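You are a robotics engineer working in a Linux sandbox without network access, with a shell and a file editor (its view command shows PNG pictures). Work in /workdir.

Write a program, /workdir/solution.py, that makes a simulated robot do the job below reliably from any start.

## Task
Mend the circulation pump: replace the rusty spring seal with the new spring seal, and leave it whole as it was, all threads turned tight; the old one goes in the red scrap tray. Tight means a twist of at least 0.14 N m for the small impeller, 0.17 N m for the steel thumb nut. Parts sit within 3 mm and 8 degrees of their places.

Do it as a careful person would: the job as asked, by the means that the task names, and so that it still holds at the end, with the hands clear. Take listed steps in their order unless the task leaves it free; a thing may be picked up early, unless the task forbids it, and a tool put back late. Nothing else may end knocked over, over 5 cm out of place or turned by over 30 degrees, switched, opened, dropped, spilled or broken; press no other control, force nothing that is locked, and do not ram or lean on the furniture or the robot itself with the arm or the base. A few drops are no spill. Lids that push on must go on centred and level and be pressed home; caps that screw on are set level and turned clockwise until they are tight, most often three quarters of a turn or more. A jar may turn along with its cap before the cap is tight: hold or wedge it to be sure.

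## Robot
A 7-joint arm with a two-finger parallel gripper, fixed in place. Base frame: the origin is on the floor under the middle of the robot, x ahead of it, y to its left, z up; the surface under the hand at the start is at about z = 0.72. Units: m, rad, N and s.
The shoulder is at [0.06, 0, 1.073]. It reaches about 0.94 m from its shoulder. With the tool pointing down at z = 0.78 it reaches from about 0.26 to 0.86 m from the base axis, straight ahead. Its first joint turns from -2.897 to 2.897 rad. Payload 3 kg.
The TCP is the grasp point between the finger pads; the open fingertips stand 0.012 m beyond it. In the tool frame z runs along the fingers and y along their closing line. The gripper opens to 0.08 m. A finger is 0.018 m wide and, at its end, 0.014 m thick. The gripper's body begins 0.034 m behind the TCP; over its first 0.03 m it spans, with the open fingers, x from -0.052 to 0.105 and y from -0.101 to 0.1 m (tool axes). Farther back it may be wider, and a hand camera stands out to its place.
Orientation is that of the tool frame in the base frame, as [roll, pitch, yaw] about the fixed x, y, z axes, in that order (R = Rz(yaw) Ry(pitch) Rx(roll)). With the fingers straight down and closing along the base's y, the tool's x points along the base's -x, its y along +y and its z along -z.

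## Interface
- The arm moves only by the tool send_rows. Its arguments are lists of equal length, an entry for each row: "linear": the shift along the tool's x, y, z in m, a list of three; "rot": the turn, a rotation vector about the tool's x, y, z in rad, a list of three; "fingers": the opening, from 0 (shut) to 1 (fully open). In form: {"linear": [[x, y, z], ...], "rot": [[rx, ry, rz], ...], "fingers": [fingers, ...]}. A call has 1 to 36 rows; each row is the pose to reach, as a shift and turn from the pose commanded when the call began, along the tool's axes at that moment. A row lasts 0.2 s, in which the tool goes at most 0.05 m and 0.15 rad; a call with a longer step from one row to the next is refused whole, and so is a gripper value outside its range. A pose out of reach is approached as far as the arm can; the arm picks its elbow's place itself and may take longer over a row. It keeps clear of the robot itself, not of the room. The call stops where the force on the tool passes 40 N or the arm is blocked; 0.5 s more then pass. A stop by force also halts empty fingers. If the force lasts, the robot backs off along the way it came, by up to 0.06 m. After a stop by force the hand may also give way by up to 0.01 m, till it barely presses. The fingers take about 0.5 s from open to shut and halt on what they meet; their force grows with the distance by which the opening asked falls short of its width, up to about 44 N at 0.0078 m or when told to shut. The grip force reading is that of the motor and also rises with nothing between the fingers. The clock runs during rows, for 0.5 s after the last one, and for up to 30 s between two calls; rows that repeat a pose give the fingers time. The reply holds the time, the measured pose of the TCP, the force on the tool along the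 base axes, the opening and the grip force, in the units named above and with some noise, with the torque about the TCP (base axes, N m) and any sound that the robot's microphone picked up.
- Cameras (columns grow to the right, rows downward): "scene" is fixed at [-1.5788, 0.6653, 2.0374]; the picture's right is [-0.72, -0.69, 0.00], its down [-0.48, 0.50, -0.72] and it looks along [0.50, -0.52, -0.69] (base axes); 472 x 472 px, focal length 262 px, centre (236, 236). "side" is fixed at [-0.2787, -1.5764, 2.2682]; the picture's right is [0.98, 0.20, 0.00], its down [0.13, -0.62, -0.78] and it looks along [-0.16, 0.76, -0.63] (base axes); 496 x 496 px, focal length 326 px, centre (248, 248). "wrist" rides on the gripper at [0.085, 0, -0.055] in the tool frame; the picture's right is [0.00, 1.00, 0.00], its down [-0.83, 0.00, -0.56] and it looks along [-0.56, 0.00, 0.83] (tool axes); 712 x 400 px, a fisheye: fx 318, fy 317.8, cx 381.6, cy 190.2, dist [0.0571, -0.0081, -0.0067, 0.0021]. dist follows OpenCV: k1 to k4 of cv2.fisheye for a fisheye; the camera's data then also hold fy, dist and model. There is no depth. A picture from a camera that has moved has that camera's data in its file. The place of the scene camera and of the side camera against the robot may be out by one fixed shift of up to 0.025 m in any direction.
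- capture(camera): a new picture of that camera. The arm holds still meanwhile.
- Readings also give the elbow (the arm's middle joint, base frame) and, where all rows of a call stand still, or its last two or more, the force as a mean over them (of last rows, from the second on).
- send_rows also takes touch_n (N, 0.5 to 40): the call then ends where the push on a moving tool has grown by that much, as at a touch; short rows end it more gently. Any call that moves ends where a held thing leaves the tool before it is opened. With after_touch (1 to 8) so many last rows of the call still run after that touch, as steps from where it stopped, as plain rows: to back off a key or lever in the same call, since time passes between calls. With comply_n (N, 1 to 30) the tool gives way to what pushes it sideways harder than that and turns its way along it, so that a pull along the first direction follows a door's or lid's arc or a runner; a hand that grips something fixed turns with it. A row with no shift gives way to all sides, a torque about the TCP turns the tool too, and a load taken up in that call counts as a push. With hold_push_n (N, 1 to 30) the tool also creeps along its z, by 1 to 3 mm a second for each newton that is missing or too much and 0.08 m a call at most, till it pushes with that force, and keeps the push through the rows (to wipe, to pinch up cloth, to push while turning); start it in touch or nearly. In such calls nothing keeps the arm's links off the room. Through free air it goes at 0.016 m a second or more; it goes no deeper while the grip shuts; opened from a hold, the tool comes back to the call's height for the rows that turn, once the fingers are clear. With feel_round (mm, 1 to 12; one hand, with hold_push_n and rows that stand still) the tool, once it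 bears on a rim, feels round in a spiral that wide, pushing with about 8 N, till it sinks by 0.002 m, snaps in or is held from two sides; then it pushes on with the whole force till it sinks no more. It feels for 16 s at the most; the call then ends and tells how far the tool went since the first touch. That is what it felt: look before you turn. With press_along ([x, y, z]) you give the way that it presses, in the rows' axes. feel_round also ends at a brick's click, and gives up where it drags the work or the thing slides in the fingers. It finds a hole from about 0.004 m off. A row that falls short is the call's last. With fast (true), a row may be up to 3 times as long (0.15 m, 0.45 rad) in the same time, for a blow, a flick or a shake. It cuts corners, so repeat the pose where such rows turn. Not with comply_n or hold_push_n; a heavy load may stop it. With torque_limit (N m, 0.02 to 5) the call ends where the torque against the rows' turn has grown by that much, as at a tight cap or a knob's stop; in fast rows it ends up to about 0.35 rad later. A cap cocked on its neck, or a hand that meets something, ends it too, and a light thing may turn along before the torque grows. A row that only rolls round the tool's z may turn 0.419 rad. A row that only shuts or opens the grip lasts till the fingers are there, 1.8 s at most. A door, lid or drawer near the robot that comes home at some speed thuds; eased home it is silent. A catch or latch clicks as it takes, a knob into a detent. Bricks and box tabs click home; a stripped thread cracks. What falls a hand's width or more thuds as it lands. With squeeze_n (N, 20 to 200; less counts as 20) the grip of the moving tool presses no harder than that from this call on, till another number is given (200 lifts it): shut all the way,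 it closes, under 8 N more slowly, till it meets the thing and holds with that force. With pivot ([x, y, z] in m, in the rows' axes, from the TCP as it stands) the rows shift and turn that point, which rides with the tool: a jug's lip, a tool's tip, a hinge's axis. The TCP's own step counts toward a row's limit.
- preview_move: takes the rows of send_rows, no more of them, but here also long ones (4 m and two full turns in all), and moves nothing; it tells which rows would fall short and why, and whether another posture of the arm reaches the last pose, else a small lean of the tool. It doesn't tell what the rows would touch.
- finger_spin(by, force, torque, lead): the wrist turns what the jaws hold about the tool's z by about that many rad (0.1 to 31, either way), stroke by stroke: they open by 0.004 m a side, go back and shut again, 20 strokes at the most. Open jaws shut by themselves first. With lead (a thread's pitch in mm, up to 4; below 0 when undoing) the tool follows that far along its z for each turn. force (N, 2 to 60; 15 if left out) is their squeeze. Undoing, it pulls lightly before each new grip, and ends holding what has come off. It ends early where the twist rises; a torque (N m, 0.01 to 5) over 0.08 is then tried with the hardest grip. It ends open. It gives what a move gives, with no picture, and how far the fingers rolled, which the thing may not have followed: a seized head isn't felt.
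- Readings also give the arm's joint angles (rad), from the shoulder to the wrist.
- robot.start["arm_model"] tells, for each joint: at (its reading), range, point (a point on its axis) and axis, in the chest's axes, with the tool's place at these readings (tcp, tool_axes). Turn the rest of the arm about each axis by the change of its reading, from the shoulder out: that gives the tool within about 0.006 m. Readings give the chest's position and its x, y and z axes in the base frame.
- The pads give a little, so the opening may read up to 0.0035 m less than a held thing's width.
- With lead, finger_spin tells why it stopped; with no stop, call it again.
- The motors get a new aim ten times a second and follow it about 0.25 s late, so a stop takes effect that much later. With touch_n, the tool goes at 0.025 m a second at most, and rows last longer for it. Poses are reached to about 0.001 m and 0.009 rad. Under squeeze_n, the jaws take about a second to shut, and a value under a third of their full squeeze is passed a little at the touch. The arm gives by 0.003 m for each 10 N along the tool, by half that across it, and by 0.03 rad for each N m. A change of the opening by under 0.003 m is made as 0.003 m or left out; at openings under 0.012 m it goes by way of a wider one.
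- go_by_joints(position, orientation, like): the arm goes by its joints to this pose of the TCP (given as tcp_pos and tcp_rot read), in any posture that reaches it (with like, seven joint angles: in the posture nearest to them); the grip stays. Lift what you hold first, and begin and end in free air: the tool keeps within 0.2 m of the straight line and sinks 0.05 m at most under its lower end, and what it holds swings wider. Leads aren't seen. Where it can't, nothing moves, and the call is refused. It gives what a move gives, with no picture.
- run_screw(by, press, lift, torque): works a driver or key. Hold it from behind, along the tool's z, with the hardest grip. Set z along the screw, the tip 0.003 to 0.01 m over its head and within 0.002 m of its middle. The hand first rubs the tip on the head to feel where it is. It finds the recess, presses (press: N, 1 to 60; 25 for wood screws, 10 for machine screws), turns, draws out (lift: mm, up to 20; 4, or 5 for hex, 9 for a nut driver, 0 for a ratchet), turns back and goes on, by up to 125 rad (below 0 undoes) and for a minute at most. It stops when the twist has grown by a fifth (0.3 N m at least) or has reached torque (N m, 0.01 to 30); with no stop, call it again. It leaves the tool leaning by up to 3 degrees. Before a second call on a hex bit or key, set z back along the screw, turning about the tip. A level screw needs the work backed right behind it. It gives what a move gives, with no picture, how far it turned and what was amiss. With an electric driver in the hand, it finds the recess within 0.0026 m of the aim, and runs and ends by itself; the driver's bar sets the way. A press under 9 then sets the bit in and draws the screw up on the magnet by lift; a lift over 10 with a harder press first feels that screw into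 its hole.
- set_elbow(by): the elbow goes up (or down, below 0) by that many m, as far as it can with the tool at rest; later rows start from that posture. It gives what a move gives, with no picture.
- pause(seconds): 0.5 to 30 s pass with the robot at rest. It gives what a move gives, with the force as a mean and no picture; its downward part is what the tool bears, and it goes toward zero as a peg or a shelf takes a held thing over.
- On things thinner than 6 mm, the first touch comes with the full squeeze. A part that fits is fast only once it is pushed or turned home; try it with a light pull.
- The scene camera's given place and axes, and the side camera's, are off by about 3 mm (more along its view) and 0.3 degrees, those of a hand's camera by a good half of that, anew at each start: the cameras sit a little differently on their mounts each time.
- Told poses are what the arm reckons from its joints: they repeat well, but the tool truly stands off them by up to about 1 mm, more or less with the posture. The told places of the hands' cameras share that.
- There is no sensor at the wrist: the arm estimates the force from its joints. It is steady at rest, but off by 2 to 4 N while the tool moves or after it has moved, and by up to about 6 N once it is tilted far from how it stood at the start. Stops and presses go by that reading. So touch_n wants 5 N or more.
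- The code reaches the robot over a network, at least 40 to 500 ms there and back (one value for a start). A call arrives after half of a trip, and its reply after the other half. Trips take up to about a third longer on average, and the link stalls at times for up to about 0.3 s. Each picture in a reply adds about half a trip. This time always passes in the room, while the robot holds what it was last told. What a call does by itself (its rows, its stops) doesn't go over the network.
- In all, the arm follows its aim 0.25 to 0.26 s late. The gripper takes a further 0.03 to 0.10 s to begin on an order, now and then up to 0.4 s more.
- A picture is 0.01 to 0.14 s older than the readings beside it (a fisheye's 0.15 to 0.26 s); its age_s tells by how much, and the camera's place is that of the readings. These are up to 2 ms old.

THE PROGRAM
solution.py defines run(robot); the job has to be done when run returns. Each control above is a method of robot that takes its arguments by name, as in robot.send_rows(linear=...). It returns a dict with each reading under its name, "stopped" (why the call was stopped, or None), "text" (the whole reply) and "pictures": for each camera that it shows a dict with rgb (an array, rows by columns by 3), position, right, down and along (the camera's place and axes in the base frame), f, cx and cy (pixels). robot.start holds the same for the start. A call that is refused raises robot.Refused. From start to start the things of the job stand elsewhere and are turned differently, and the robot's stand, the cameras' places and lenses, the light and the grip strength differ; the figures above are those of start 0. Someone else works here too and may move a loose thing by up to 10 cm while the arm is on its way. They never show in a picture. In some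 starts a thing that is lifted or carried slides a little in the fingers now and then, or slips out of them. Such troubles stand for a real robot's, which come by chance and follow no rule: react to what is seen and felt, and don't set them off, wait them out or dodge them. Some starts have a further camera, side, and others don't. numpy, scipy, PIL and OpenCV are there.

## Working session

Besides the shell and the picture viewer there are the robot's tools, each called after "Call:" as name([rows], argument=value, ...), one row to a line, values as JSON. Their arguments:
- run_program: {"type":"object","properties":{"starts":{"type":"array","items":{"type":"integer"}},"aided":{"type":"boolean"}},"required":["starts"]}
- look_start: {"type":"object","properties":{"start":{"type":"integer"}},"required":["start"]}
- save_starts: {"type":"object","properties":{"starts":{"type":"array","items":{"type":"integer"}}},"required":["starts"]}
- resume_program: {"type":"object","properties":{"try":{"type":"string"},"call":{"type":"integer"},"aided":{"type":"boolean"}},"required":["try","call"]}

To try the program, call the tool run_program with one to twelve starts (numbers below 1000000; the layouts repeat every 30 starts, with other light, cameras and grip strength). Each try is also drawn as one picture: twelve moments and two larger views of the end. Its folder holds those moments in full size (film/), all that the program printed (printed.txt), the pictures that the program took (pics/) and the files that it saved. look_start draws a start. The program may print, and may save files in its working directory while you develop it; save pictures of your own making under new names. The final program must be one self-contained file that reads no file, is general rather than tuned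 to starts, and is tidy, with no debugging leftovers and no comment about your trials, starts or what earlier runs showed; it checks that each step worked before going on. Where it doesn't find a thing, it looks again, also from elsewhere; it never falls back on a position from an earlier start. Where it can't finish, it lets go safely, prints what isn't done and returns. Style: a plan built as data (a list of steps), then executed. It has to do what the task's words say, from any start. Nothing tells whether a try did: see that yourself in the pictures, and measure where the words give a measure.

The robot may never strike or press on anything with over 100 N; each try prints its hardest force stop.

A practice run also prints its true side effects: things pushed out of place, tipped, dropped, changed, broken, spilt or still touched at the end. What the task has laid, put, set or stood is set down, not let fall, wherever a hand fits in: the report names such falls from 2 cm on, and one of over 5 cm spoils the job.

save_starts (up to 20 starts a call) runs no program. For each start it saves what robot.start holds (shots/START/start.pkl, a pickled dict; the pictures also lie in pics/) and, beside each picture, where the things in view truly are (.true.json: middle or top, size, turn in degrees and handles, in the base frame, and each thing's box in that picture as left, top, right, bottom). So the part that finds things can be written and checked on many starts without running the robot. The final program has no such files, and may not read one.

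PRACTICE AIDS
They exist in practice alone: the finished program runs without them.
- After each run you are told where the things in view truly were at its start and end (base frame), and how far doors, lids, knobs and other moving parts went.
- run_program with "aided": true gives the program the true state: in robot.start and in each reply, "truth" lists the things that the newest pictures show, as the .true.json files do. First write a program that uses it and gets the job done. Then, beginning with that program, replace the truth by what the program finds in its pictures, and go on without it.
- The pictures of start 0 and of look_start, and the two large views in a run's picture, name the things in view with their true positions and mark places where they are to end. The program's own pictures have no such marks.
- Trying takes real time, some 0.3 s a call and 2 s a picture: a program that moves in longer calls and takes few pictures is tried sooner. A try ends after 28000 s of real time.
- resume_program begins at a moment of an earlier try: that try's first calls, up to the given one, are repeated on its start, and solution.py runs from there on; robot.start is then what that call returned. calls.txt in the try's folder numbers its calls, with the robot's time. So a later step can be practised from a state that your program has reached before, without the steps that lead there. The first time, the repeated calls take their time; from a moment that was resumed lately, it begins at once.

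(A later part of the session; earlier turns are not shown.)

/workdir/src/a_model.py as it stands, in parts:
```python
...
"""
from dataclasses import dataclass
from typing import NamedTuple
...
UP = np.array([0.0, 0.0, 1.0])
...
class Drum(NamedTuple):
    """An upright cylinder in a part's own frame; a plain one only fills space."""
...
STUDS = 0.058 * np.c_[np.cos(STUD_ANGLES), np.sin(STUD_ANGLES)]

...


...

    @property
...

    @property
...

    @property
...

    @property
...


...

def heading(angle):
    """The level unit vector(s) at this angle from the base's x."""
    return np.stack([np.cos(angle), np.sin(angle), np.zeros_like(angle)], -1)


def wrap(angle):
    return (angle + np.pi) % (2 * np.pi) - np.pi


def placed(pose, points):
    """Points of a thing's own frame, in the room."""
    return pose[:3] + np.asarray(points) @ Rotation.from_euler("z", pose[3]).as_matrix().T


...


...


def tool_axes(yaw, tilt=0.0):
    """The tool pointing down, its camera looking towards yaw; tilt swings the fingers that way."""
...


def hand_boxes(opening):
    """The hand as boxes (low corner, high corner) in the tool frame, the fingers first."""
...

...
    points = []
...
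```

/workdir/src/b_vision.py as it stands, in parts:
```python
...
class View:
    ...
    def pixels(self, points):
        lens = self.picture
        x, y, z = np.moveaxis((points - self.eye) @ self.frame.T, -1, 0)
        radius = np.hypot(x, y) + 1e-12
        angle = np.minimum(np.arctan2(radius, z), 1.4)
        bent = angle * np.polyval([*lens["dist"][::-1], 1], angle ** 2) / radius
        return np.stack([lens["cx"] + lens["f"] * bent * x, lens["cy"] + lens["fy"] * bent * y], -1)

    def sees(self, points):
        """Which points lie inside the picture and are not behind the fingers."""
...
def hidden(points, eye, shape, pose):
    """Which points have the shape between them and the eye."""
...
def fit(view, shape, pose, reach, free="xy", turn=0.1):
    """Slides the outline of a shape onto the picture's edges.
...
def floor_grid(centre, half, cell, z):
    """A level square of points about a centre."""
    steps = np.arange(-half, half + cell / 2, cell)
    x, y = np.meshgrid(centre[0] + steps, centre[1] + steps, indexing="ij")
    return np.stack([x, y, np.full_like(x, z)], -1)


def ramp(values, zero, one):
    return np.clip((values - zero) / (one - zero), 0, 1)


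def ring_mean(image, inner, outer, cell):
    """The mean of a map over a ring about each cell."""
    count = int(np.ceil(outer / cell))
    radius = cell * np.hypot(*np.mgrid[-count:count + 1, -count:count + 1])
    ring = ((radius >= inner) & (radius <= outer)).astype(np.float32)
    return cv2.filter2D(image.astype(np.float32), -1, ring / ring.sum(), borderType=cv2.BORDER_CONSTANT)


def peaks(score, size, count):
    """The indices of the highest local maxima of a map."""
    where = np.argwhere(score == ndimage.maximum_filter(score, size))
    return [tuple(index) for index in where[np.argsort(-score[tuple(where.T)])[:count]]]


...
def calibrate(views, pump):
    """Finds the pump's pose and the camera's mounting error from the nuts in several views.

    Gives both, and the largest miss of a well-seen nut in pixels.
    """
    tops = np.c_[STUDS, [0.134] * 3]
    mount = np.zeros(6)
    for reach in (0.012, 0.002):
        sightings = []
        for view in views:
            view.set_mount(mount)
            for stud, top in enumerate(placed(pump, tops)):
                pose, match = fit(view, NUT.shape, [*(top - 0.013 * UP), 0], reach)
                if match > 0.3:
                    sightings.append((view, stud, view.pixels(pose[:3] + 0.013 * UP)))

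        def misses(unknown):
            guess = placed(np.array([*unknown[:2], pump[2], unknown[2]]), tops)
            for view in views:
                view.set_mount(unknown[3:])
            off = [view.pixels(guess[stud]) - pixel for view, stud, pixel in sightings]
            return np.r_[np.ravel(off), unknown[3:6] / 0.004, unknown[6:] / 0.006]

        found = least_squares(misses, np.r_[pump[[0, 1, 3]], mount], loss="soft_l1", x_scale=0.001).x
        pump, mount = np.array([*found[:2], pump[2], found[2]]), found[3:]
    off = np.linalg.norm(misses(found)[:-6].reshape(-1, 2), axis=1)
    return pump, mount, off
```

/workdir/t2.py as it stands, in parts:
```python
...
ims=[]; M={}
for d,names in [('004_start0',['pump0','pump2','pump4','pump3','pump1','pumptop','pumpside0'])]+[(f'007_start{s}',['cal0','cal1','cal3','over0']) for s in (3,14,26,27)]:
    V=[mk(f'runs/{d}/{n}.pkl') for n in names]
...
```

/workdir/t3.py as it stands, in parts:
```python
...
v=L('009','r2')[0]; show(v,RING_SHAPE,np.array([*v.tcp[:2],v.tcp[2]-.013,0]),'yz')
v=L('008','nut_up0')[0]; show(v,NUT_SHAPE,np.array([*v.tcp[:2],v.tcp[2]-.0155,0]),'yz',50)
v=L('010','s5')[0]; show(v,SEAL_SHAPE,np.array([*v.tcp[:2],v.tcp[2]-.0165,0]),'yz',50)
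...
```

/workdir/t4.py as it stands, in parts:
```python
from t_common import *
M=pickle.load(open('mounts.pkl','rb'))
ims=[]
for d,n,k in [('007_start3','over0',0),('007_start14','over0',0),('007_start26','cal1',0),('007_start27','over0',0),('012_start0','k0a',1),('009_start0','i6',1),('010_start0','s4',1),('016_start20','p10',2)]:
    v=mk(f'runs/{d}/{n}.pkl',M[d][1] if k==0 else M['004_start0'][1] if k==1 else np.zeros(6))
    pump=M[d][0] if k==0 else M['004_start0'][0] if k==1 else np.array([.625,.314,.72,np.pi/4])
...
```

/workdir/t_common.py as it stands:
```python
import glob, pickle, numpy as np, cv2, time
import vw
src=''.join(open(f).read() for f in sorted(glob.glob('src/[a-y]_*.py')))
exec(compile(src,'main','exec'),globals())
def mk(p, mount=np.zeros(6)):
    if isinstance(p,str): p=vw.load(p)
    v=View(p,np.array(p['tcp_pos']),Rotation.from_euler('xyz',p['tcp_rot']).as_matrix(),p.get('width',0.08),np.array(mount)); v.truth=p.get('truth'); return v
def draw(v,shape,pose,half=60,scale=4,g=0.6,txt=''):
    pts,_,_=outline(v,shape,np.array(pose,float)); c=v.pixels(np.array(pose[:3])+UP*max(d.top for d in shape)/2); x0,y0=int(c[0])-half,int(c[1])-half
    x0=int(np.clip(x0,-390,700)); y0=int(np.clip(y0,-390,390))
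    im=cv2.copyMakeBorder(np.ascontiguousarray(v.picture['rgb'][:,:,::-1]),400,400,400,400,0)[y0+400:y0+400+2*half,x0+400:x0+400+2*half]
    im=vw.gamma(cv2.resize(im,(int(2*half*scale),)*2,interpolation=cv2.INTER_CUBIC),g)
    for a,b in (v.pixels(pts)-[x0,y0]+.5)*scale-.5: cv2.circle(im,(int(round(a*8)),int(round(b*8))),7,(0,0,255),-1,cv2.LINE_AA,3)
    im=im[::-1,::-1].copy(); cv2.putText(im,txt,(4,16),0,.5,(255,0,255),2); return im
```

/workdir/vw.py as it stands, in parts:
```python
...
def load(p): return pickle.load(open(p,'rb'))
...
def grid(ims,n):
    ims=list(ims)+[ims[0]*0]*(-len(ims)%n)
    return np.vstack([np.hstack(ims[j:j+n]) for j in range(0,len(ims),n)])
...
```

View /workdir/v/a.png

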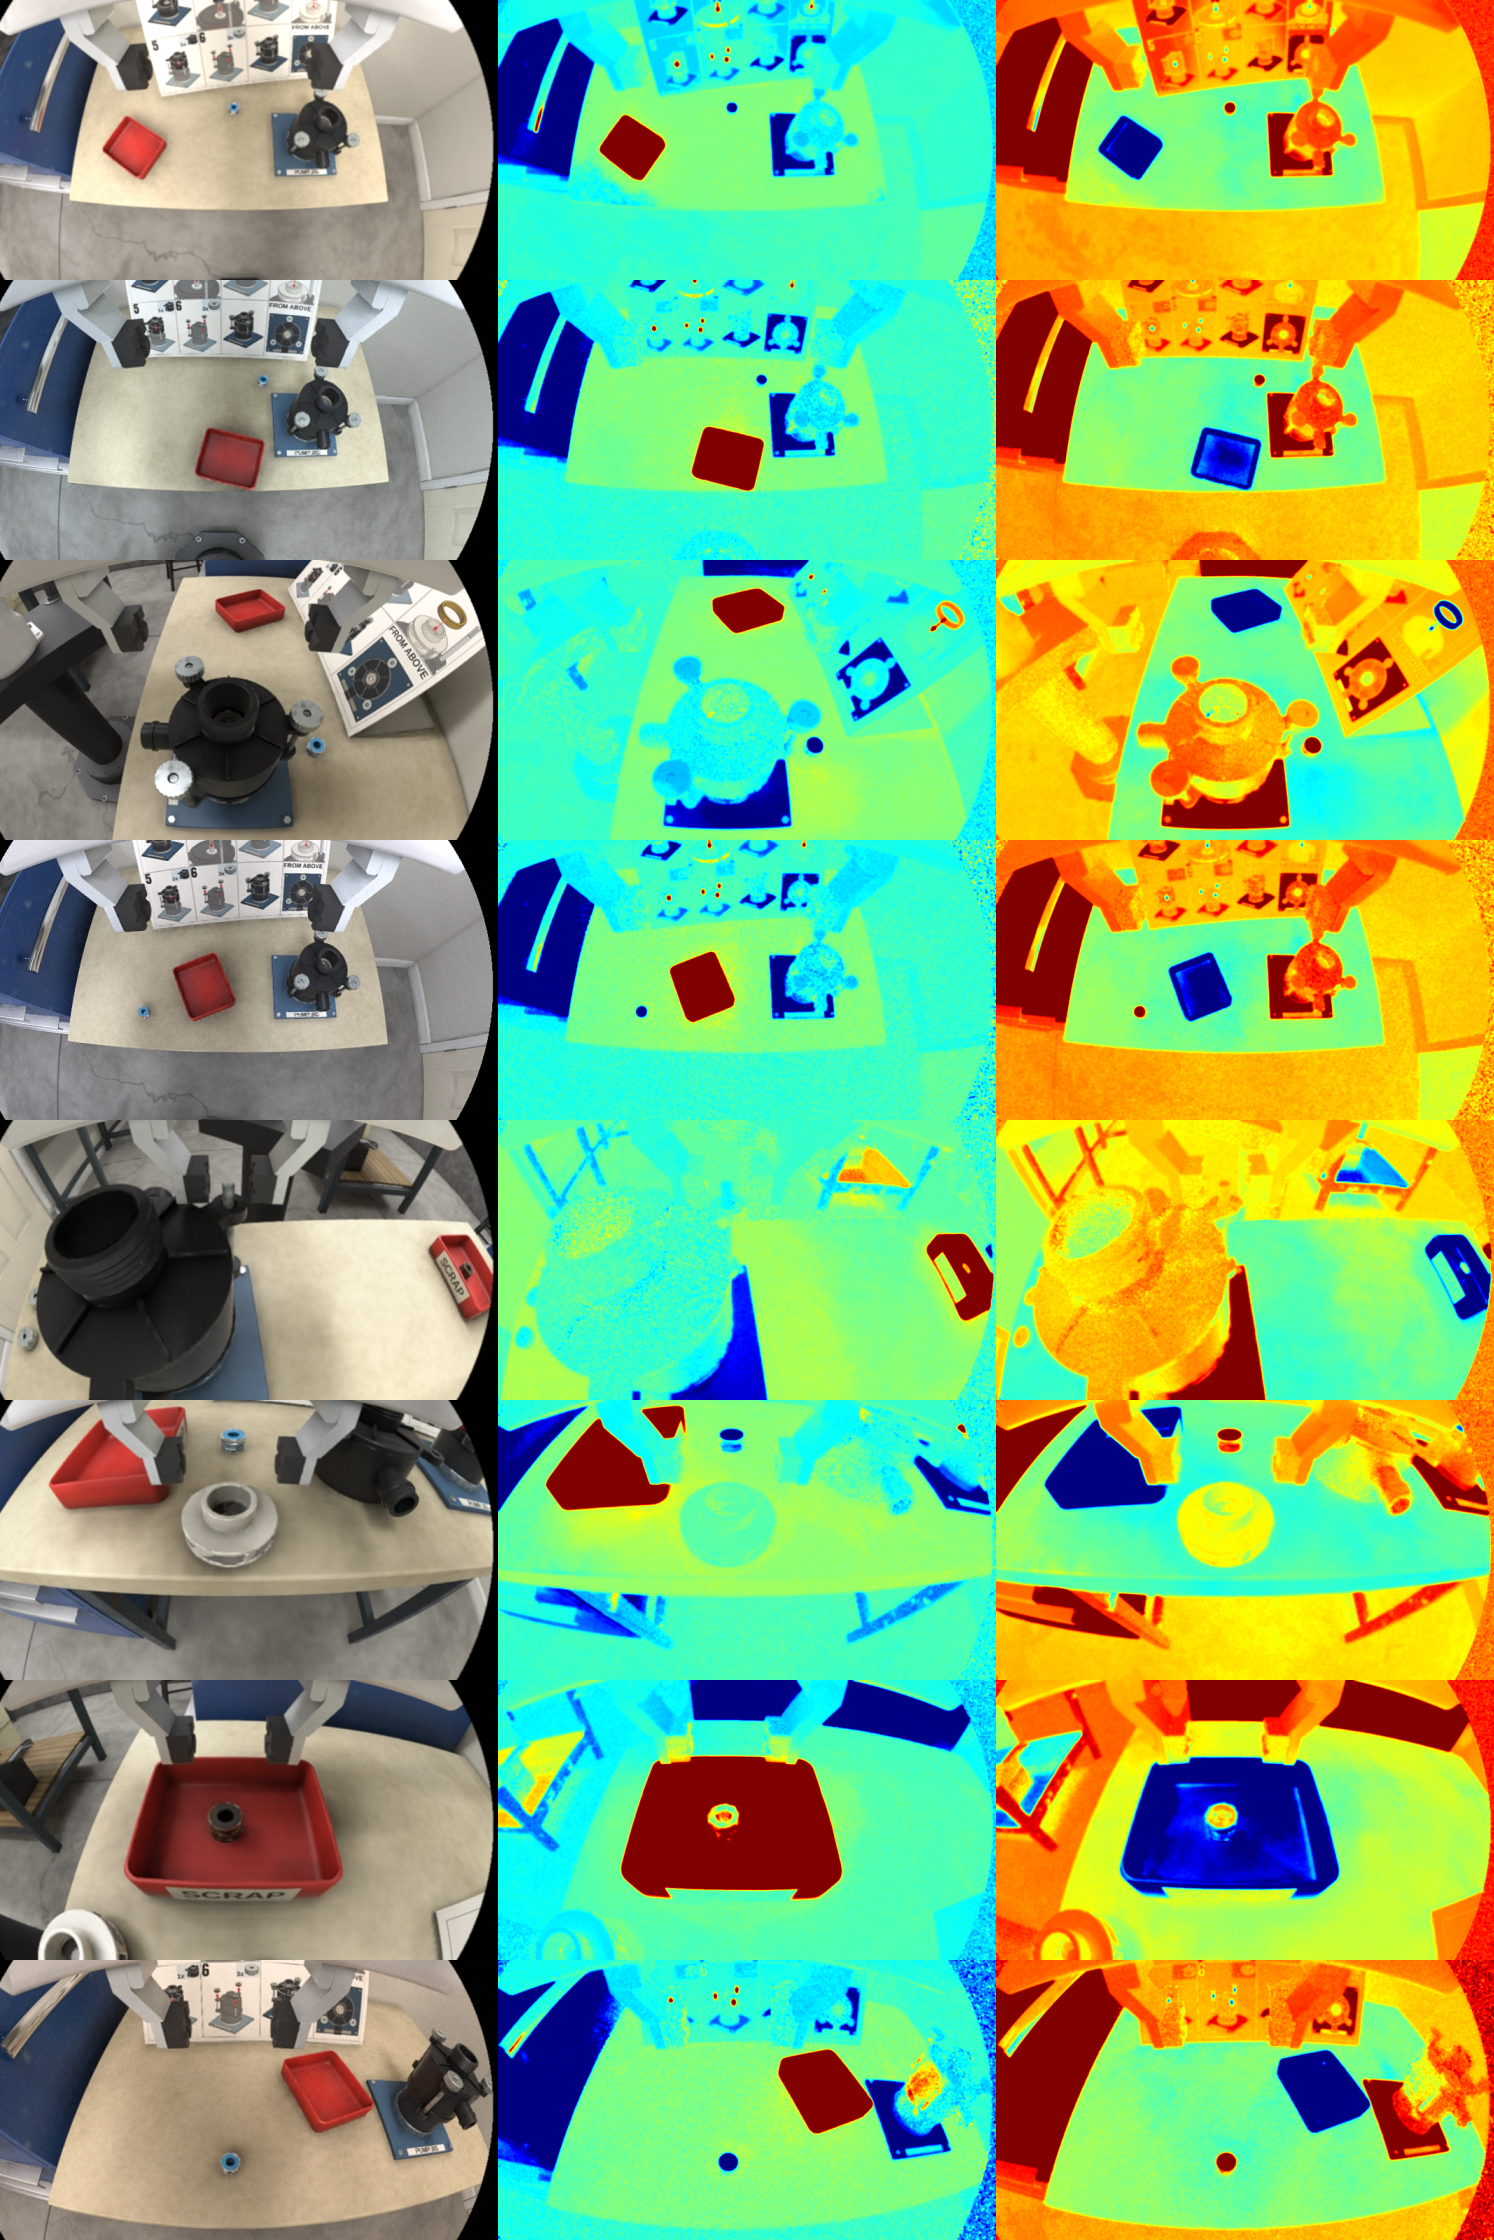

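```bash
cd /workdir; python3 - <<'EOF'
s=open('src/a_model.py').read()
a=s.index("NUT_SHAPE ="); b=s.index("def heading")
s=s[:a]+'''JIG = (Drum(0.049, 0, 0.074), Drum(0.005, 0, 0.099),
       *(Drum(0.009, 0.06, 0.068, 0, x, y) for x, y in STUDS),
       *(Drum(0.003, 0, 0.132, 0, x, y) for x, y in STUDS))
PLATE_HALF, PLATE_TOP = 0.068, 0.007
TRAY_HALF, TRAY_FLOOR, TRAY_RIM = np.array([0.06, 0.05]), 0.004, 0.03


class Kind(NamedTuple):
    """What is known of a sort of part. It is gripped by the first drum of its shape."""
    shape: tuple
    seat: float          # its underside over the table when it is fitted
    grip: float          # the TCP over its underside
    entry: float         # the height over the seat at which it first meets the pump
    face: tuple          # inner radius, outer radius and height of a face of even colour
    tint: tuple          # that face's lightness, redness and blueness against the table (from, to)
    feeler: float        # the opening at which the fingertips land on its top
    thread: float = 0.0  # the height over the seat at which its thread starts
    turns: float = 0.0
    twist: float = 0.0   # N m that count as tight
    push: float = 7.0    # N with which it is put on
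    keyed: bool = False  # its yaw matters

    @property
    def width(self):
        return 2 * self.shape[0].radius

    @property
    def height(self):
        return self.shape[0].top

    @property
    def radius(self):
        return max(np.hypot(drum.x, drum.y) + drum.radius for drum in self.shape)

    @property
    def opening(self):
        return self.width + 0.011


NUT = Kind(shape=(Drum(0.0124, 0.005, 0.013, 0.0033), Drum(0.0075, 0, 0.005, plain=True)),
           seat=0.121, grip=0.0155, entry=0.011, face=(0.004, 0.011, 0.013),
           tint=((-1.0, 2), (-0.25, 0.05), (0.06, 0.45)), feeler=0.0, thread=0.0063, turns=6.1, twist=0.17)
HOUSING = Kind(shape=(Drum(0.0205, 0.054, 0.080, 0.0157), Drum(0.0452, 0, 0.054),
                      *(Drum(0.009, 0.047, 0.053, 0.004, x, y) for x, y in STUDS),
                      *(Drum(0.008, 0.047, 0.053, 0, 0.86 * x, 0.86 * y, True) for x, y in STUDS),
                      *(Drum(0.011, 0.018, 0.040, 0, x, 0, True) for x in (-0.046, -0.056, -0.066))),
               seat=0.068, grip=0.074, entry=0.018, face=(0.022, 0.043, 0.054),
               tint=((-4, -0.7), (-0.25, 0.25), (-0.1, 0.5)), feeler=0.024, push=9.0, keyed=True)
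RING = Kind(shape=(Drum(0.0193, 0, 0.008, 0.0155),),
            seat=0.1077, grip=0.0135, entry=0.0105, face=(0.0155, 0.019, 0.008),
            tint=((-1.5, 2), (0.0, 0.45), (-3, -0.25)), feeler=0.034)
IMPELLER = Kind(shape=(Drum(0.015, 0.0205, 0.031, 0.0115), Drum(0.0282, 0.0076, 0.019)),
                seat=0.087, grip=0.0335, entry=0.012, face=(0.017, 0.027, 0.02),
                tint=((-0.7, 2), (-0.15, 0.05), (0.035, 0.3)), feeler=0.012, thread=0.005, turns=3.0, twist=0.14)
NEW_SEAL = Kind(shape=(Drum(0.0113, 0, 0.016, 0.005),),
                seat=0.071, grip=0.0165, entry=0.028, face=(0.005, 0.0095, 0.016),
                tint=((-1.2, 2), (-3, -0.2), (0.42, 3)), feeler=0.015, push=22.0)
OLD_SEAL = NEW_SEAL._replace(tint=((-4, -0.5), (-0.2, 0.5), (-0.4, 0.4)))


@dataclass(eq=False)
class Part:
    name: str
    kind: Kind
    home: np.ndarray         # its pose in the whole pump
    pose: np.ndarray = None  # where it was last seen; None in the hand
    fitted: bool = True


'''+s[b:]
s=s.replace("from dataclasses import dataclass, field","from dataclasses import dataclass")
s=s.replace('''def tool_axes(yaw, tilt=0.0):
    """The tool pointing down, its camera looking towards yaw; tilt swings the fingers that way."""
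    return Rotation.from_euler("ZY", [yaw, -tilt]).as_matrix() @ np.diag([-1.0, 1.0, -1.0])
''','''def local(pose, points):
    """Points of the room, in a thing's own frame."""
    return (np.asarray(points) - pose[:3]) @ Rotation.from_euler("z", pose[3]).as_matrix()


def apart(a, b):
    """The level distance between points."""
    return np.linalg.norm(np.asarray(a)[..., :2] - np.asarray(b)[..., :2], axis=-1)


def tool_axes(yaw, tilt=0.0):
    """The tool pointing down, its camera looking towards yaw; tilt swings the fingers that way."""
    angles = np.stack(np.broadcast_arrays(yaw, -np.asarray(tilt)), -1)
    return Rotation.from_euler("ZY", angles).as_matrix() @ np.diag([-1.0, 1.0, -1.0])
''')
s=s.rstrip()+'''


def hand_points(opening):
    """Points all over the hand's surface, in the tool frame."""
    points = []
    for low, high in hand_boxes(opening):
        counts = np.ceil((high - low) / 0.009).astype(int)
        index = np.indices(counts + 1).reshape(3, -1).T
        points.append(low + (high - low) * index[((index == 0) | (index == counts)).any(1)] / counts)
    return np.concatenate(points)


'''
open('src/a_model.py','w').write(s)
s=open('src/b_vision.py').read()
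s=s.replace("NUT_SHAPE","NUT.shape")
open('src/b_vision.py','w').write(s)
EOF
cat > src/c_bench.py <<'EOF'
# ---------------------------------------------------------------- the bench

class Bench:
    """The table top in the pump's frame, and what stands on it."""
    CELL, CORNER, SIZE = 0.003, np.array([-0.4, -0.8, 0.0]), (310, 534)

    def __init__(self, pump, views):
        self.pump, self.level = pump, pump[2]
        self.flat = self.CORNER + self.CELL * np.stack([*np.indices(self.SIZE), np.zeros(self.SIZE)], -1)
        self.cells = placed(pump, self.flat)
        self.parts, self.tray = [], None
        self.learn_colour(views[0])
        self.chart(views)

    def learn_colour(self, view):
        """The table is the yellowest large surface round the jig."""
        near = self.cells[(abs(apart(self.cells, self.pump) - 0.15) < 0.05)]
        colours = view.colours(near)[view.sees(near)]
        colours = colours[colours[:, 1] < np.median(colours[:, 1]) + 0.25]
        self.colour = np.median(colours[colours[:, 2] <= np.percentile(colours[:, 2], 60)], axis=0)

    def tints(self, view, points):
        """The colours at these points against the table's, allowing for the view's exposure."""
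        near = self.cells[::5, ::5][apart(self.cells[::5, ::5], view.tcp) < 0.3]
        tints = view.colours(near)[view.sees(near)] - self.colour
        bare = tints[(abs(tints[:, 1:]) < 0.06).all(1), 0]
        return view.colours(points) - self.colour - [np.median(bare) if len(bare) > 20 else 0, 0, 0]

    def chart(self, views):
        """Maps the table's outline and the slope of the leaflet or wall behind it."""
        bare, red = np.zeros((2, *self.SIZE), bool)
        for view in views:
            light, redness, blue = np.moveaxis(self.tints(view, self.cells), -1, 0)
            seen = view.sees(self.cells)
            bare |= seen & (light > -0.9) & (abs(redness - 0.04) < 0.11) & (-0.22 < blue) & (blue < 0.06)
            red |= seen & (redness > 0.12)
        labels = ndimage.label(ndimage.binary_opening(bare | red, iterations=2))[0]
        radius = apart(self.cells, self.pump)
        table = labels == np.argmax(np.bincount(labels[(radius < 0.2) & (labels > 0)], minlength=1))
        jig = (abs(self.flat[..., :2]) < PLATE_HALF + 0.02).all(-1)
        table = ndimage.binary_fill_holes(ndimage.binary_closing(table | jig, np.ones((7, 7))))
        depth = self.flat[..., 0]
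        behind = np.where(~table & (np.cumsum(table, 0) > 20), depth, np.inf).min(0)
        behind = ndimage.minimum_filter1d(np.where(behind > 0, behind, np.inf), 7)
        self.top = table & (depth < behind)
        self.backdrop = np.clip((depth - behind + 0.005) / np.tan(np.radians(22)), 0, 0.3)
        self.rim_gap = ndimage.distance_transform_edt(self.top) * self.CELL
        self.span = self.flat[self.top][:, 1].min(), self.flat[self.top][:, 1].max()

    def lookup(self, chart, points):
        index = np.rint((local(self.pump, points) - self.CORNER)[..., :2] / self.CELL).astype(int)
        return chart[np.clip(index[..., 0], 0, self.SIZE[0] - 1), np.clip(index[..., 1], 0, self.SIZE[1] - 1)]

    def in_tray(self, points, margin=0.0):
        if self.tray is None:
            return np.zeros(np.shape(points)[:-1], bool)
        return (abs(local(self.tray, points)[..., :2]) < TRAY_HALF + margin).all(-1)

    def support(self, points):
        """The height on which a loose part would stand at these points."""
        on_plate = (abs(local(self.pump, points)[..., :2]) < PLATE_HALF).all(-1)
        return self.level + np.where(on_plate, PLATE_TOP, TRAY_FLOOR * self.in_tray(points))

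    def solids(self, without=None):
        return [(JIG, self.pump)] + [(part.kind.shape, part.pose) for part in self.parts
                                     if part is not without and part.pose is not None]

    def heights(self, margin, without=None, extra=()):
        """The height of everything over the table, each thing grown sideways by the margin."""
        heights = self.support(self.cells) - self.level + self.backdrop
        heights[self.in_tray(self.cells) & ~self.in_tray(self.cells, -0.006)] = TRAY_RIM
        for shape, pose in [*self.solids(without), *extra]:
            near = apart(self.cells, pose) < 0.085
            cells, tops = self.cells[near], heights[near]
            for drum in shape:
                inside = apart(cells, placed(pose, [drum.x, drum.y, 0])) < drum.radius + self.CELL / 2
                tops[inside] = np.maximum(tops[inside], pose[2] + drum.top - self.level)
            heights[near] = tops
        disc = cv2.getStructuringElement(cv2.MORPH_ELLIPSE, (2 * round(margin / self.CELL) + 1,) * 2)
        return self.level + cv2.dilate(heights, disc)

    def clearance(self, heights, tcps, axes, points):
        """For each pose of the tool, how far the given points of it stand over the heights."""
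        room = np.asarray(tcps)[..., None, :] + points @ np.swapaxes(axes, -1, -2)
        return (room[..., 2] - self.lookup(heights, room)).min(-1)

    def find_tray(self, view):
        """Updates the tray's pose if the view shows the whole of it."""
        outlines = []
        for height in (0.002, TRAY_RIM):
            points = self.cells + height * UP
            red = view.sees(points) & (self.tints(view, points)[..., 1] > 0.45) & (self.backdrop < 0.1)
            labels, count = ndimage.label(ndimage.binary_closing(red, iterations=2))
            if not count:
                return False
            blob = self.cells[labels == 1 + np.argmax(np.bincount(labels.ravel())[1:])]
            outlines.append(cv2.convexHull(np.float32(1000 * blob[:, :2])))
        area, common = cv2.intersectConvexConvex(*outlines)
        if area < 0.75 * 4e6 * TRAY_HALF.prod():
            return False
        centre, size, angle = cv2.minAreaRect(common)
        if abs(np.sort(size)[::-1] / 1000 - 2 * TRAY_HALF).max() > 0.012:
            return False
        self.tray = np.array([*np.divide(centre, 1000), self.level, np.radians(angle + 90 * (size[1] > size[0]))])
        return True

    def likeness(self, view, kind, points):
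        """How well the colours at these points suit a kind of part, from 0 to 1."""
        low, high = np.transpose(kind.tint)
        tints = self.tints(view, points)
        return ramp(np.minimum(tints - low, high - tints) / [0.2, 0.04, 0.04], -0.5, 0.5).min(-1)

    def in_sight(self, view, points, without):
        seen = view.sees(points)
        for shape, pose in self.solids(without):
            if max(drum.top for drum in shape) + pose[2] > self.level + 0.04:
                seen &= ~hidden(points, view.eye, shape, pose)
        return seen

    def match(self, view, kind, pose, reach):
        """Fits a part that stands near this pose. Gives its pose, or None if it does not show there."""
        pose, edges = fit(view, kind.shape, pose, reach)
        if kind.keyed:
            pose, edges = fit(view, kind.shape, self.face_about(view, kind, pose), 0.003, "xyw")
        inner, outer, height = kind.face
        face = pose[:3] + (inner + outer) / 2 * heading(np.arange(24) * np.pi / 12) + height * UP
        colour = self.likeness(view, kind, face).mean()
        return (pose, edges + 0.3 * colour) if edges > 0.4 and colour > 0.4 else (None, 0.0)

    def face_about(self, view, kind, pose):
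        """Turns a pose so that the lugs of the part fall on its colour."""
        lugs = np.array([(drum.x + dx, drum.y + dy, drum.top) for drum in kind.shape if drum.x
                         for dx, dy in ((0.006, 0), (-0.006, 0), (0, 0.006), (0, -0.006))])
        poses = [np.array([*pose[:3], yaw]) for yaw in np.radians(np.arange(-180, 180, 2.0))]
        points = np.array([placed(turned, lugs) for turned in poses])
        score = np.where(view.sees(points), self.likeness(view, kind, points), 0.5).mean(1)
        return poses[np.argmax(ndimage.uniform_filter1d(score, 3, mode="wrap"))]

    def find(self, view, part, centre, radius):
        """Looks for a loose part within a radius of a centre and updates its pose."""
        kind, cell = part.kind, 0.002
        inner, outer, height = kind.face
        points = floor_grid(centre, radius + outer + 0.02, cell, self.level)
        feet = points + (self.support(points) - self.level)[..., None] * UP
        like = self.likeness(view, kind, feet + height * UP) * self.in_sight(view, feet + height * UP, part)
        score = ring_mean(like, inner, outer, cell) - 0.7 * ring_mean(like, outer + 0.012, outer + 0.018, cell)
        score *= (apart(points, centre) < radius) & self.lookup(ndimage.binary_dilation(self.top, iterations=3), points)
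        for other in self.parts:
            if other is not part and other.kind is kind and other.pose is not None and not other.fitted:
                score *= apart(points, other.pose) > 0.018
        found = [self.match(view, kind, [*feet[peak], 0], 0.003 + outer / 5)
                 for peak in peaks(score, 9, 4) if score[peak] > 0.25]
        pose, _ = max(found, key=lambda one: one[1], default=(None, 0))
        if pose is not None:
            part.pose = pose
        return pose is not None

    def review(self, view):
        """Brings the tray and the loose parts up to date. Gives the parts that the view shows."""
        self.find_tray(view)
        loose = [part for part in self.parts if not part.fitted and part.pose is not None
                 and apart(part.pose, view.tcp) < 0.25
                 and self.in_sight(view, part.pose[None, :3] + part.kind.height * UP, part)[0]]
        shown = [part for part in loose if self.find(view, part, part.pose, 0.012)]
        return shown + [part for part in loose if part not in shown and self.find(view, part, part.pose, 0.125)]


EOF
cat > t5.py <<'EOF'
from t_common import *
M=pickle.load(open('mounts.pkl','rb'))
ims=[]
for s in (3,14,26,27):
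    d=f'007_start{s}'; pump,mount=M[d]
    V=[mk(f'runs/{d}/{n}.pkl',mount) for n in ('over0','over1','cal0','cal1','cal3')]
    t=time.time(); b=Bench(pump,V); t1=time.time()-t
    T=lambda n:[t for v in V for t in v.truth if n in t['name'] and 'centre' in t][0]
    print(d,np.round(b.colour,2),np.round(b.span,3),round(t1,2))
    seal=Part('s',NEW_SEAL,None,None,False); b.parts=[seal,Part('h',HOUSING,None,pump+[0,0,.068,0])]
    for v in V:
        t=time.time(); ok=b.find_tray(v); t1=time.time()-t; ok2=b.find(v,seal,placed(pump,[0,.15,0]),.4)
        print('   ',ok,ok and (np.round((b.tray[:2]-T('tray')['centre'][:2])*1000),round(np.degrees(wrap(2*(b.tray[3]-np.radians(T('tray')['yaw'])))/2))),ok2,ok2 and np.round((seal.pose[:2]-T('new')['centre'][:2])*1000,1),round(t1,2),round(time.time()-t,2))
    t=time.time(); H=b.heights(0.003)-b.level; print(time.time()-t)
    im=cv2.applyColorMap(np.clip(H/.3*255+25*b.top,0,255).astype(np.uint8),cv2.COLORMAP_JET); im[(H==0)&~b.top]=0
    q=V[0].pixels(b.cells).astype(np.float32); pic=cv2.remap(np.ascontiguousarray(V[0].picture['rgb'][:,:,::-1]),q,None,cv2.INTER_LINEAR)
    e=b.top^ndimage.binary_erosion(b.top); pic[e]=(0,0,255)
    ims+=[cv2.resize(x[::-1,::-1][10:250,50:380],None,fx=2,fy=2) for x in (pic,im)]
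cv2.imwrite('v/a.png',vw.grid(ims,2))
EOF
python3 t5.py
```

```text
007_start3 [ 5.25  0.08 -0.22] [-0.212  0.547] 0.46
    True (array([-0.,  1.]), 0) True [ 0.5 -0.8] 0.18 0.61
    True (array([-3.,  0.]), 1) True [-1.3 -0.6] 0.17 0.59
    False False True [-1.1 -1.1] 0.17 0.57
    True (array([-0.,  0.]), 0) True [ 0.2 -0.6] 0.17 0.57
    False False False False 0.08 0.49
0.029436111450195312
007_start14 [ 5.25  0.01 -0.13] [-0.209  0.547] 0.4
    True (array([-0.,  0.]), 0) True [0.  0.3] 0.15 0.54
    True (array([-1.,  1.]), 0) True [-0.5  0.2] 0.15 0.55
    False False True [-0.3 -0.1] 0.16 0.55
    True (array([-2., -0.]), 0) False False 0.17 0.56
    False False False False 0.08 0.48
0.028098106384277344
007_start26 [ 5.19  0.07 -0.2 ] [-0.212  0.55 ] 0.41
    True (array([1., 2.]), 0) True [ 0.2 -0.1] 0.16 0.56
    True (array([-1.,  2.]), 0) False False 0.16 0.57
    True (array([-2.,  3.]), 0) False False 0.17 0.57
    True (array([-2.,  4.]), -1) True [0.1 0.6] 0.16 0.56
    False False True [-0.2  0.2] 0.08 0.48
0.02770066261291504
007_start27 [ 5.14  0.05 -0.14] [-0.212  0.547] 0.43
    True (array([ 1., -0.]), 0) True [0.8 0.1] 0.16 0.57
    True (array([-1.,  0.]), 0) True [ 0.2 -0.6] 0.16 0.56
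    True (array([-1.,  0.]), 0) True [ 0.8 -0.3] 0.16 0.56
    True (array([0., 0.]), 0) True [ 1.6 -0.4] 0.16 0.57
    False False False False 0.08 0.48
0.029152393341064453
```

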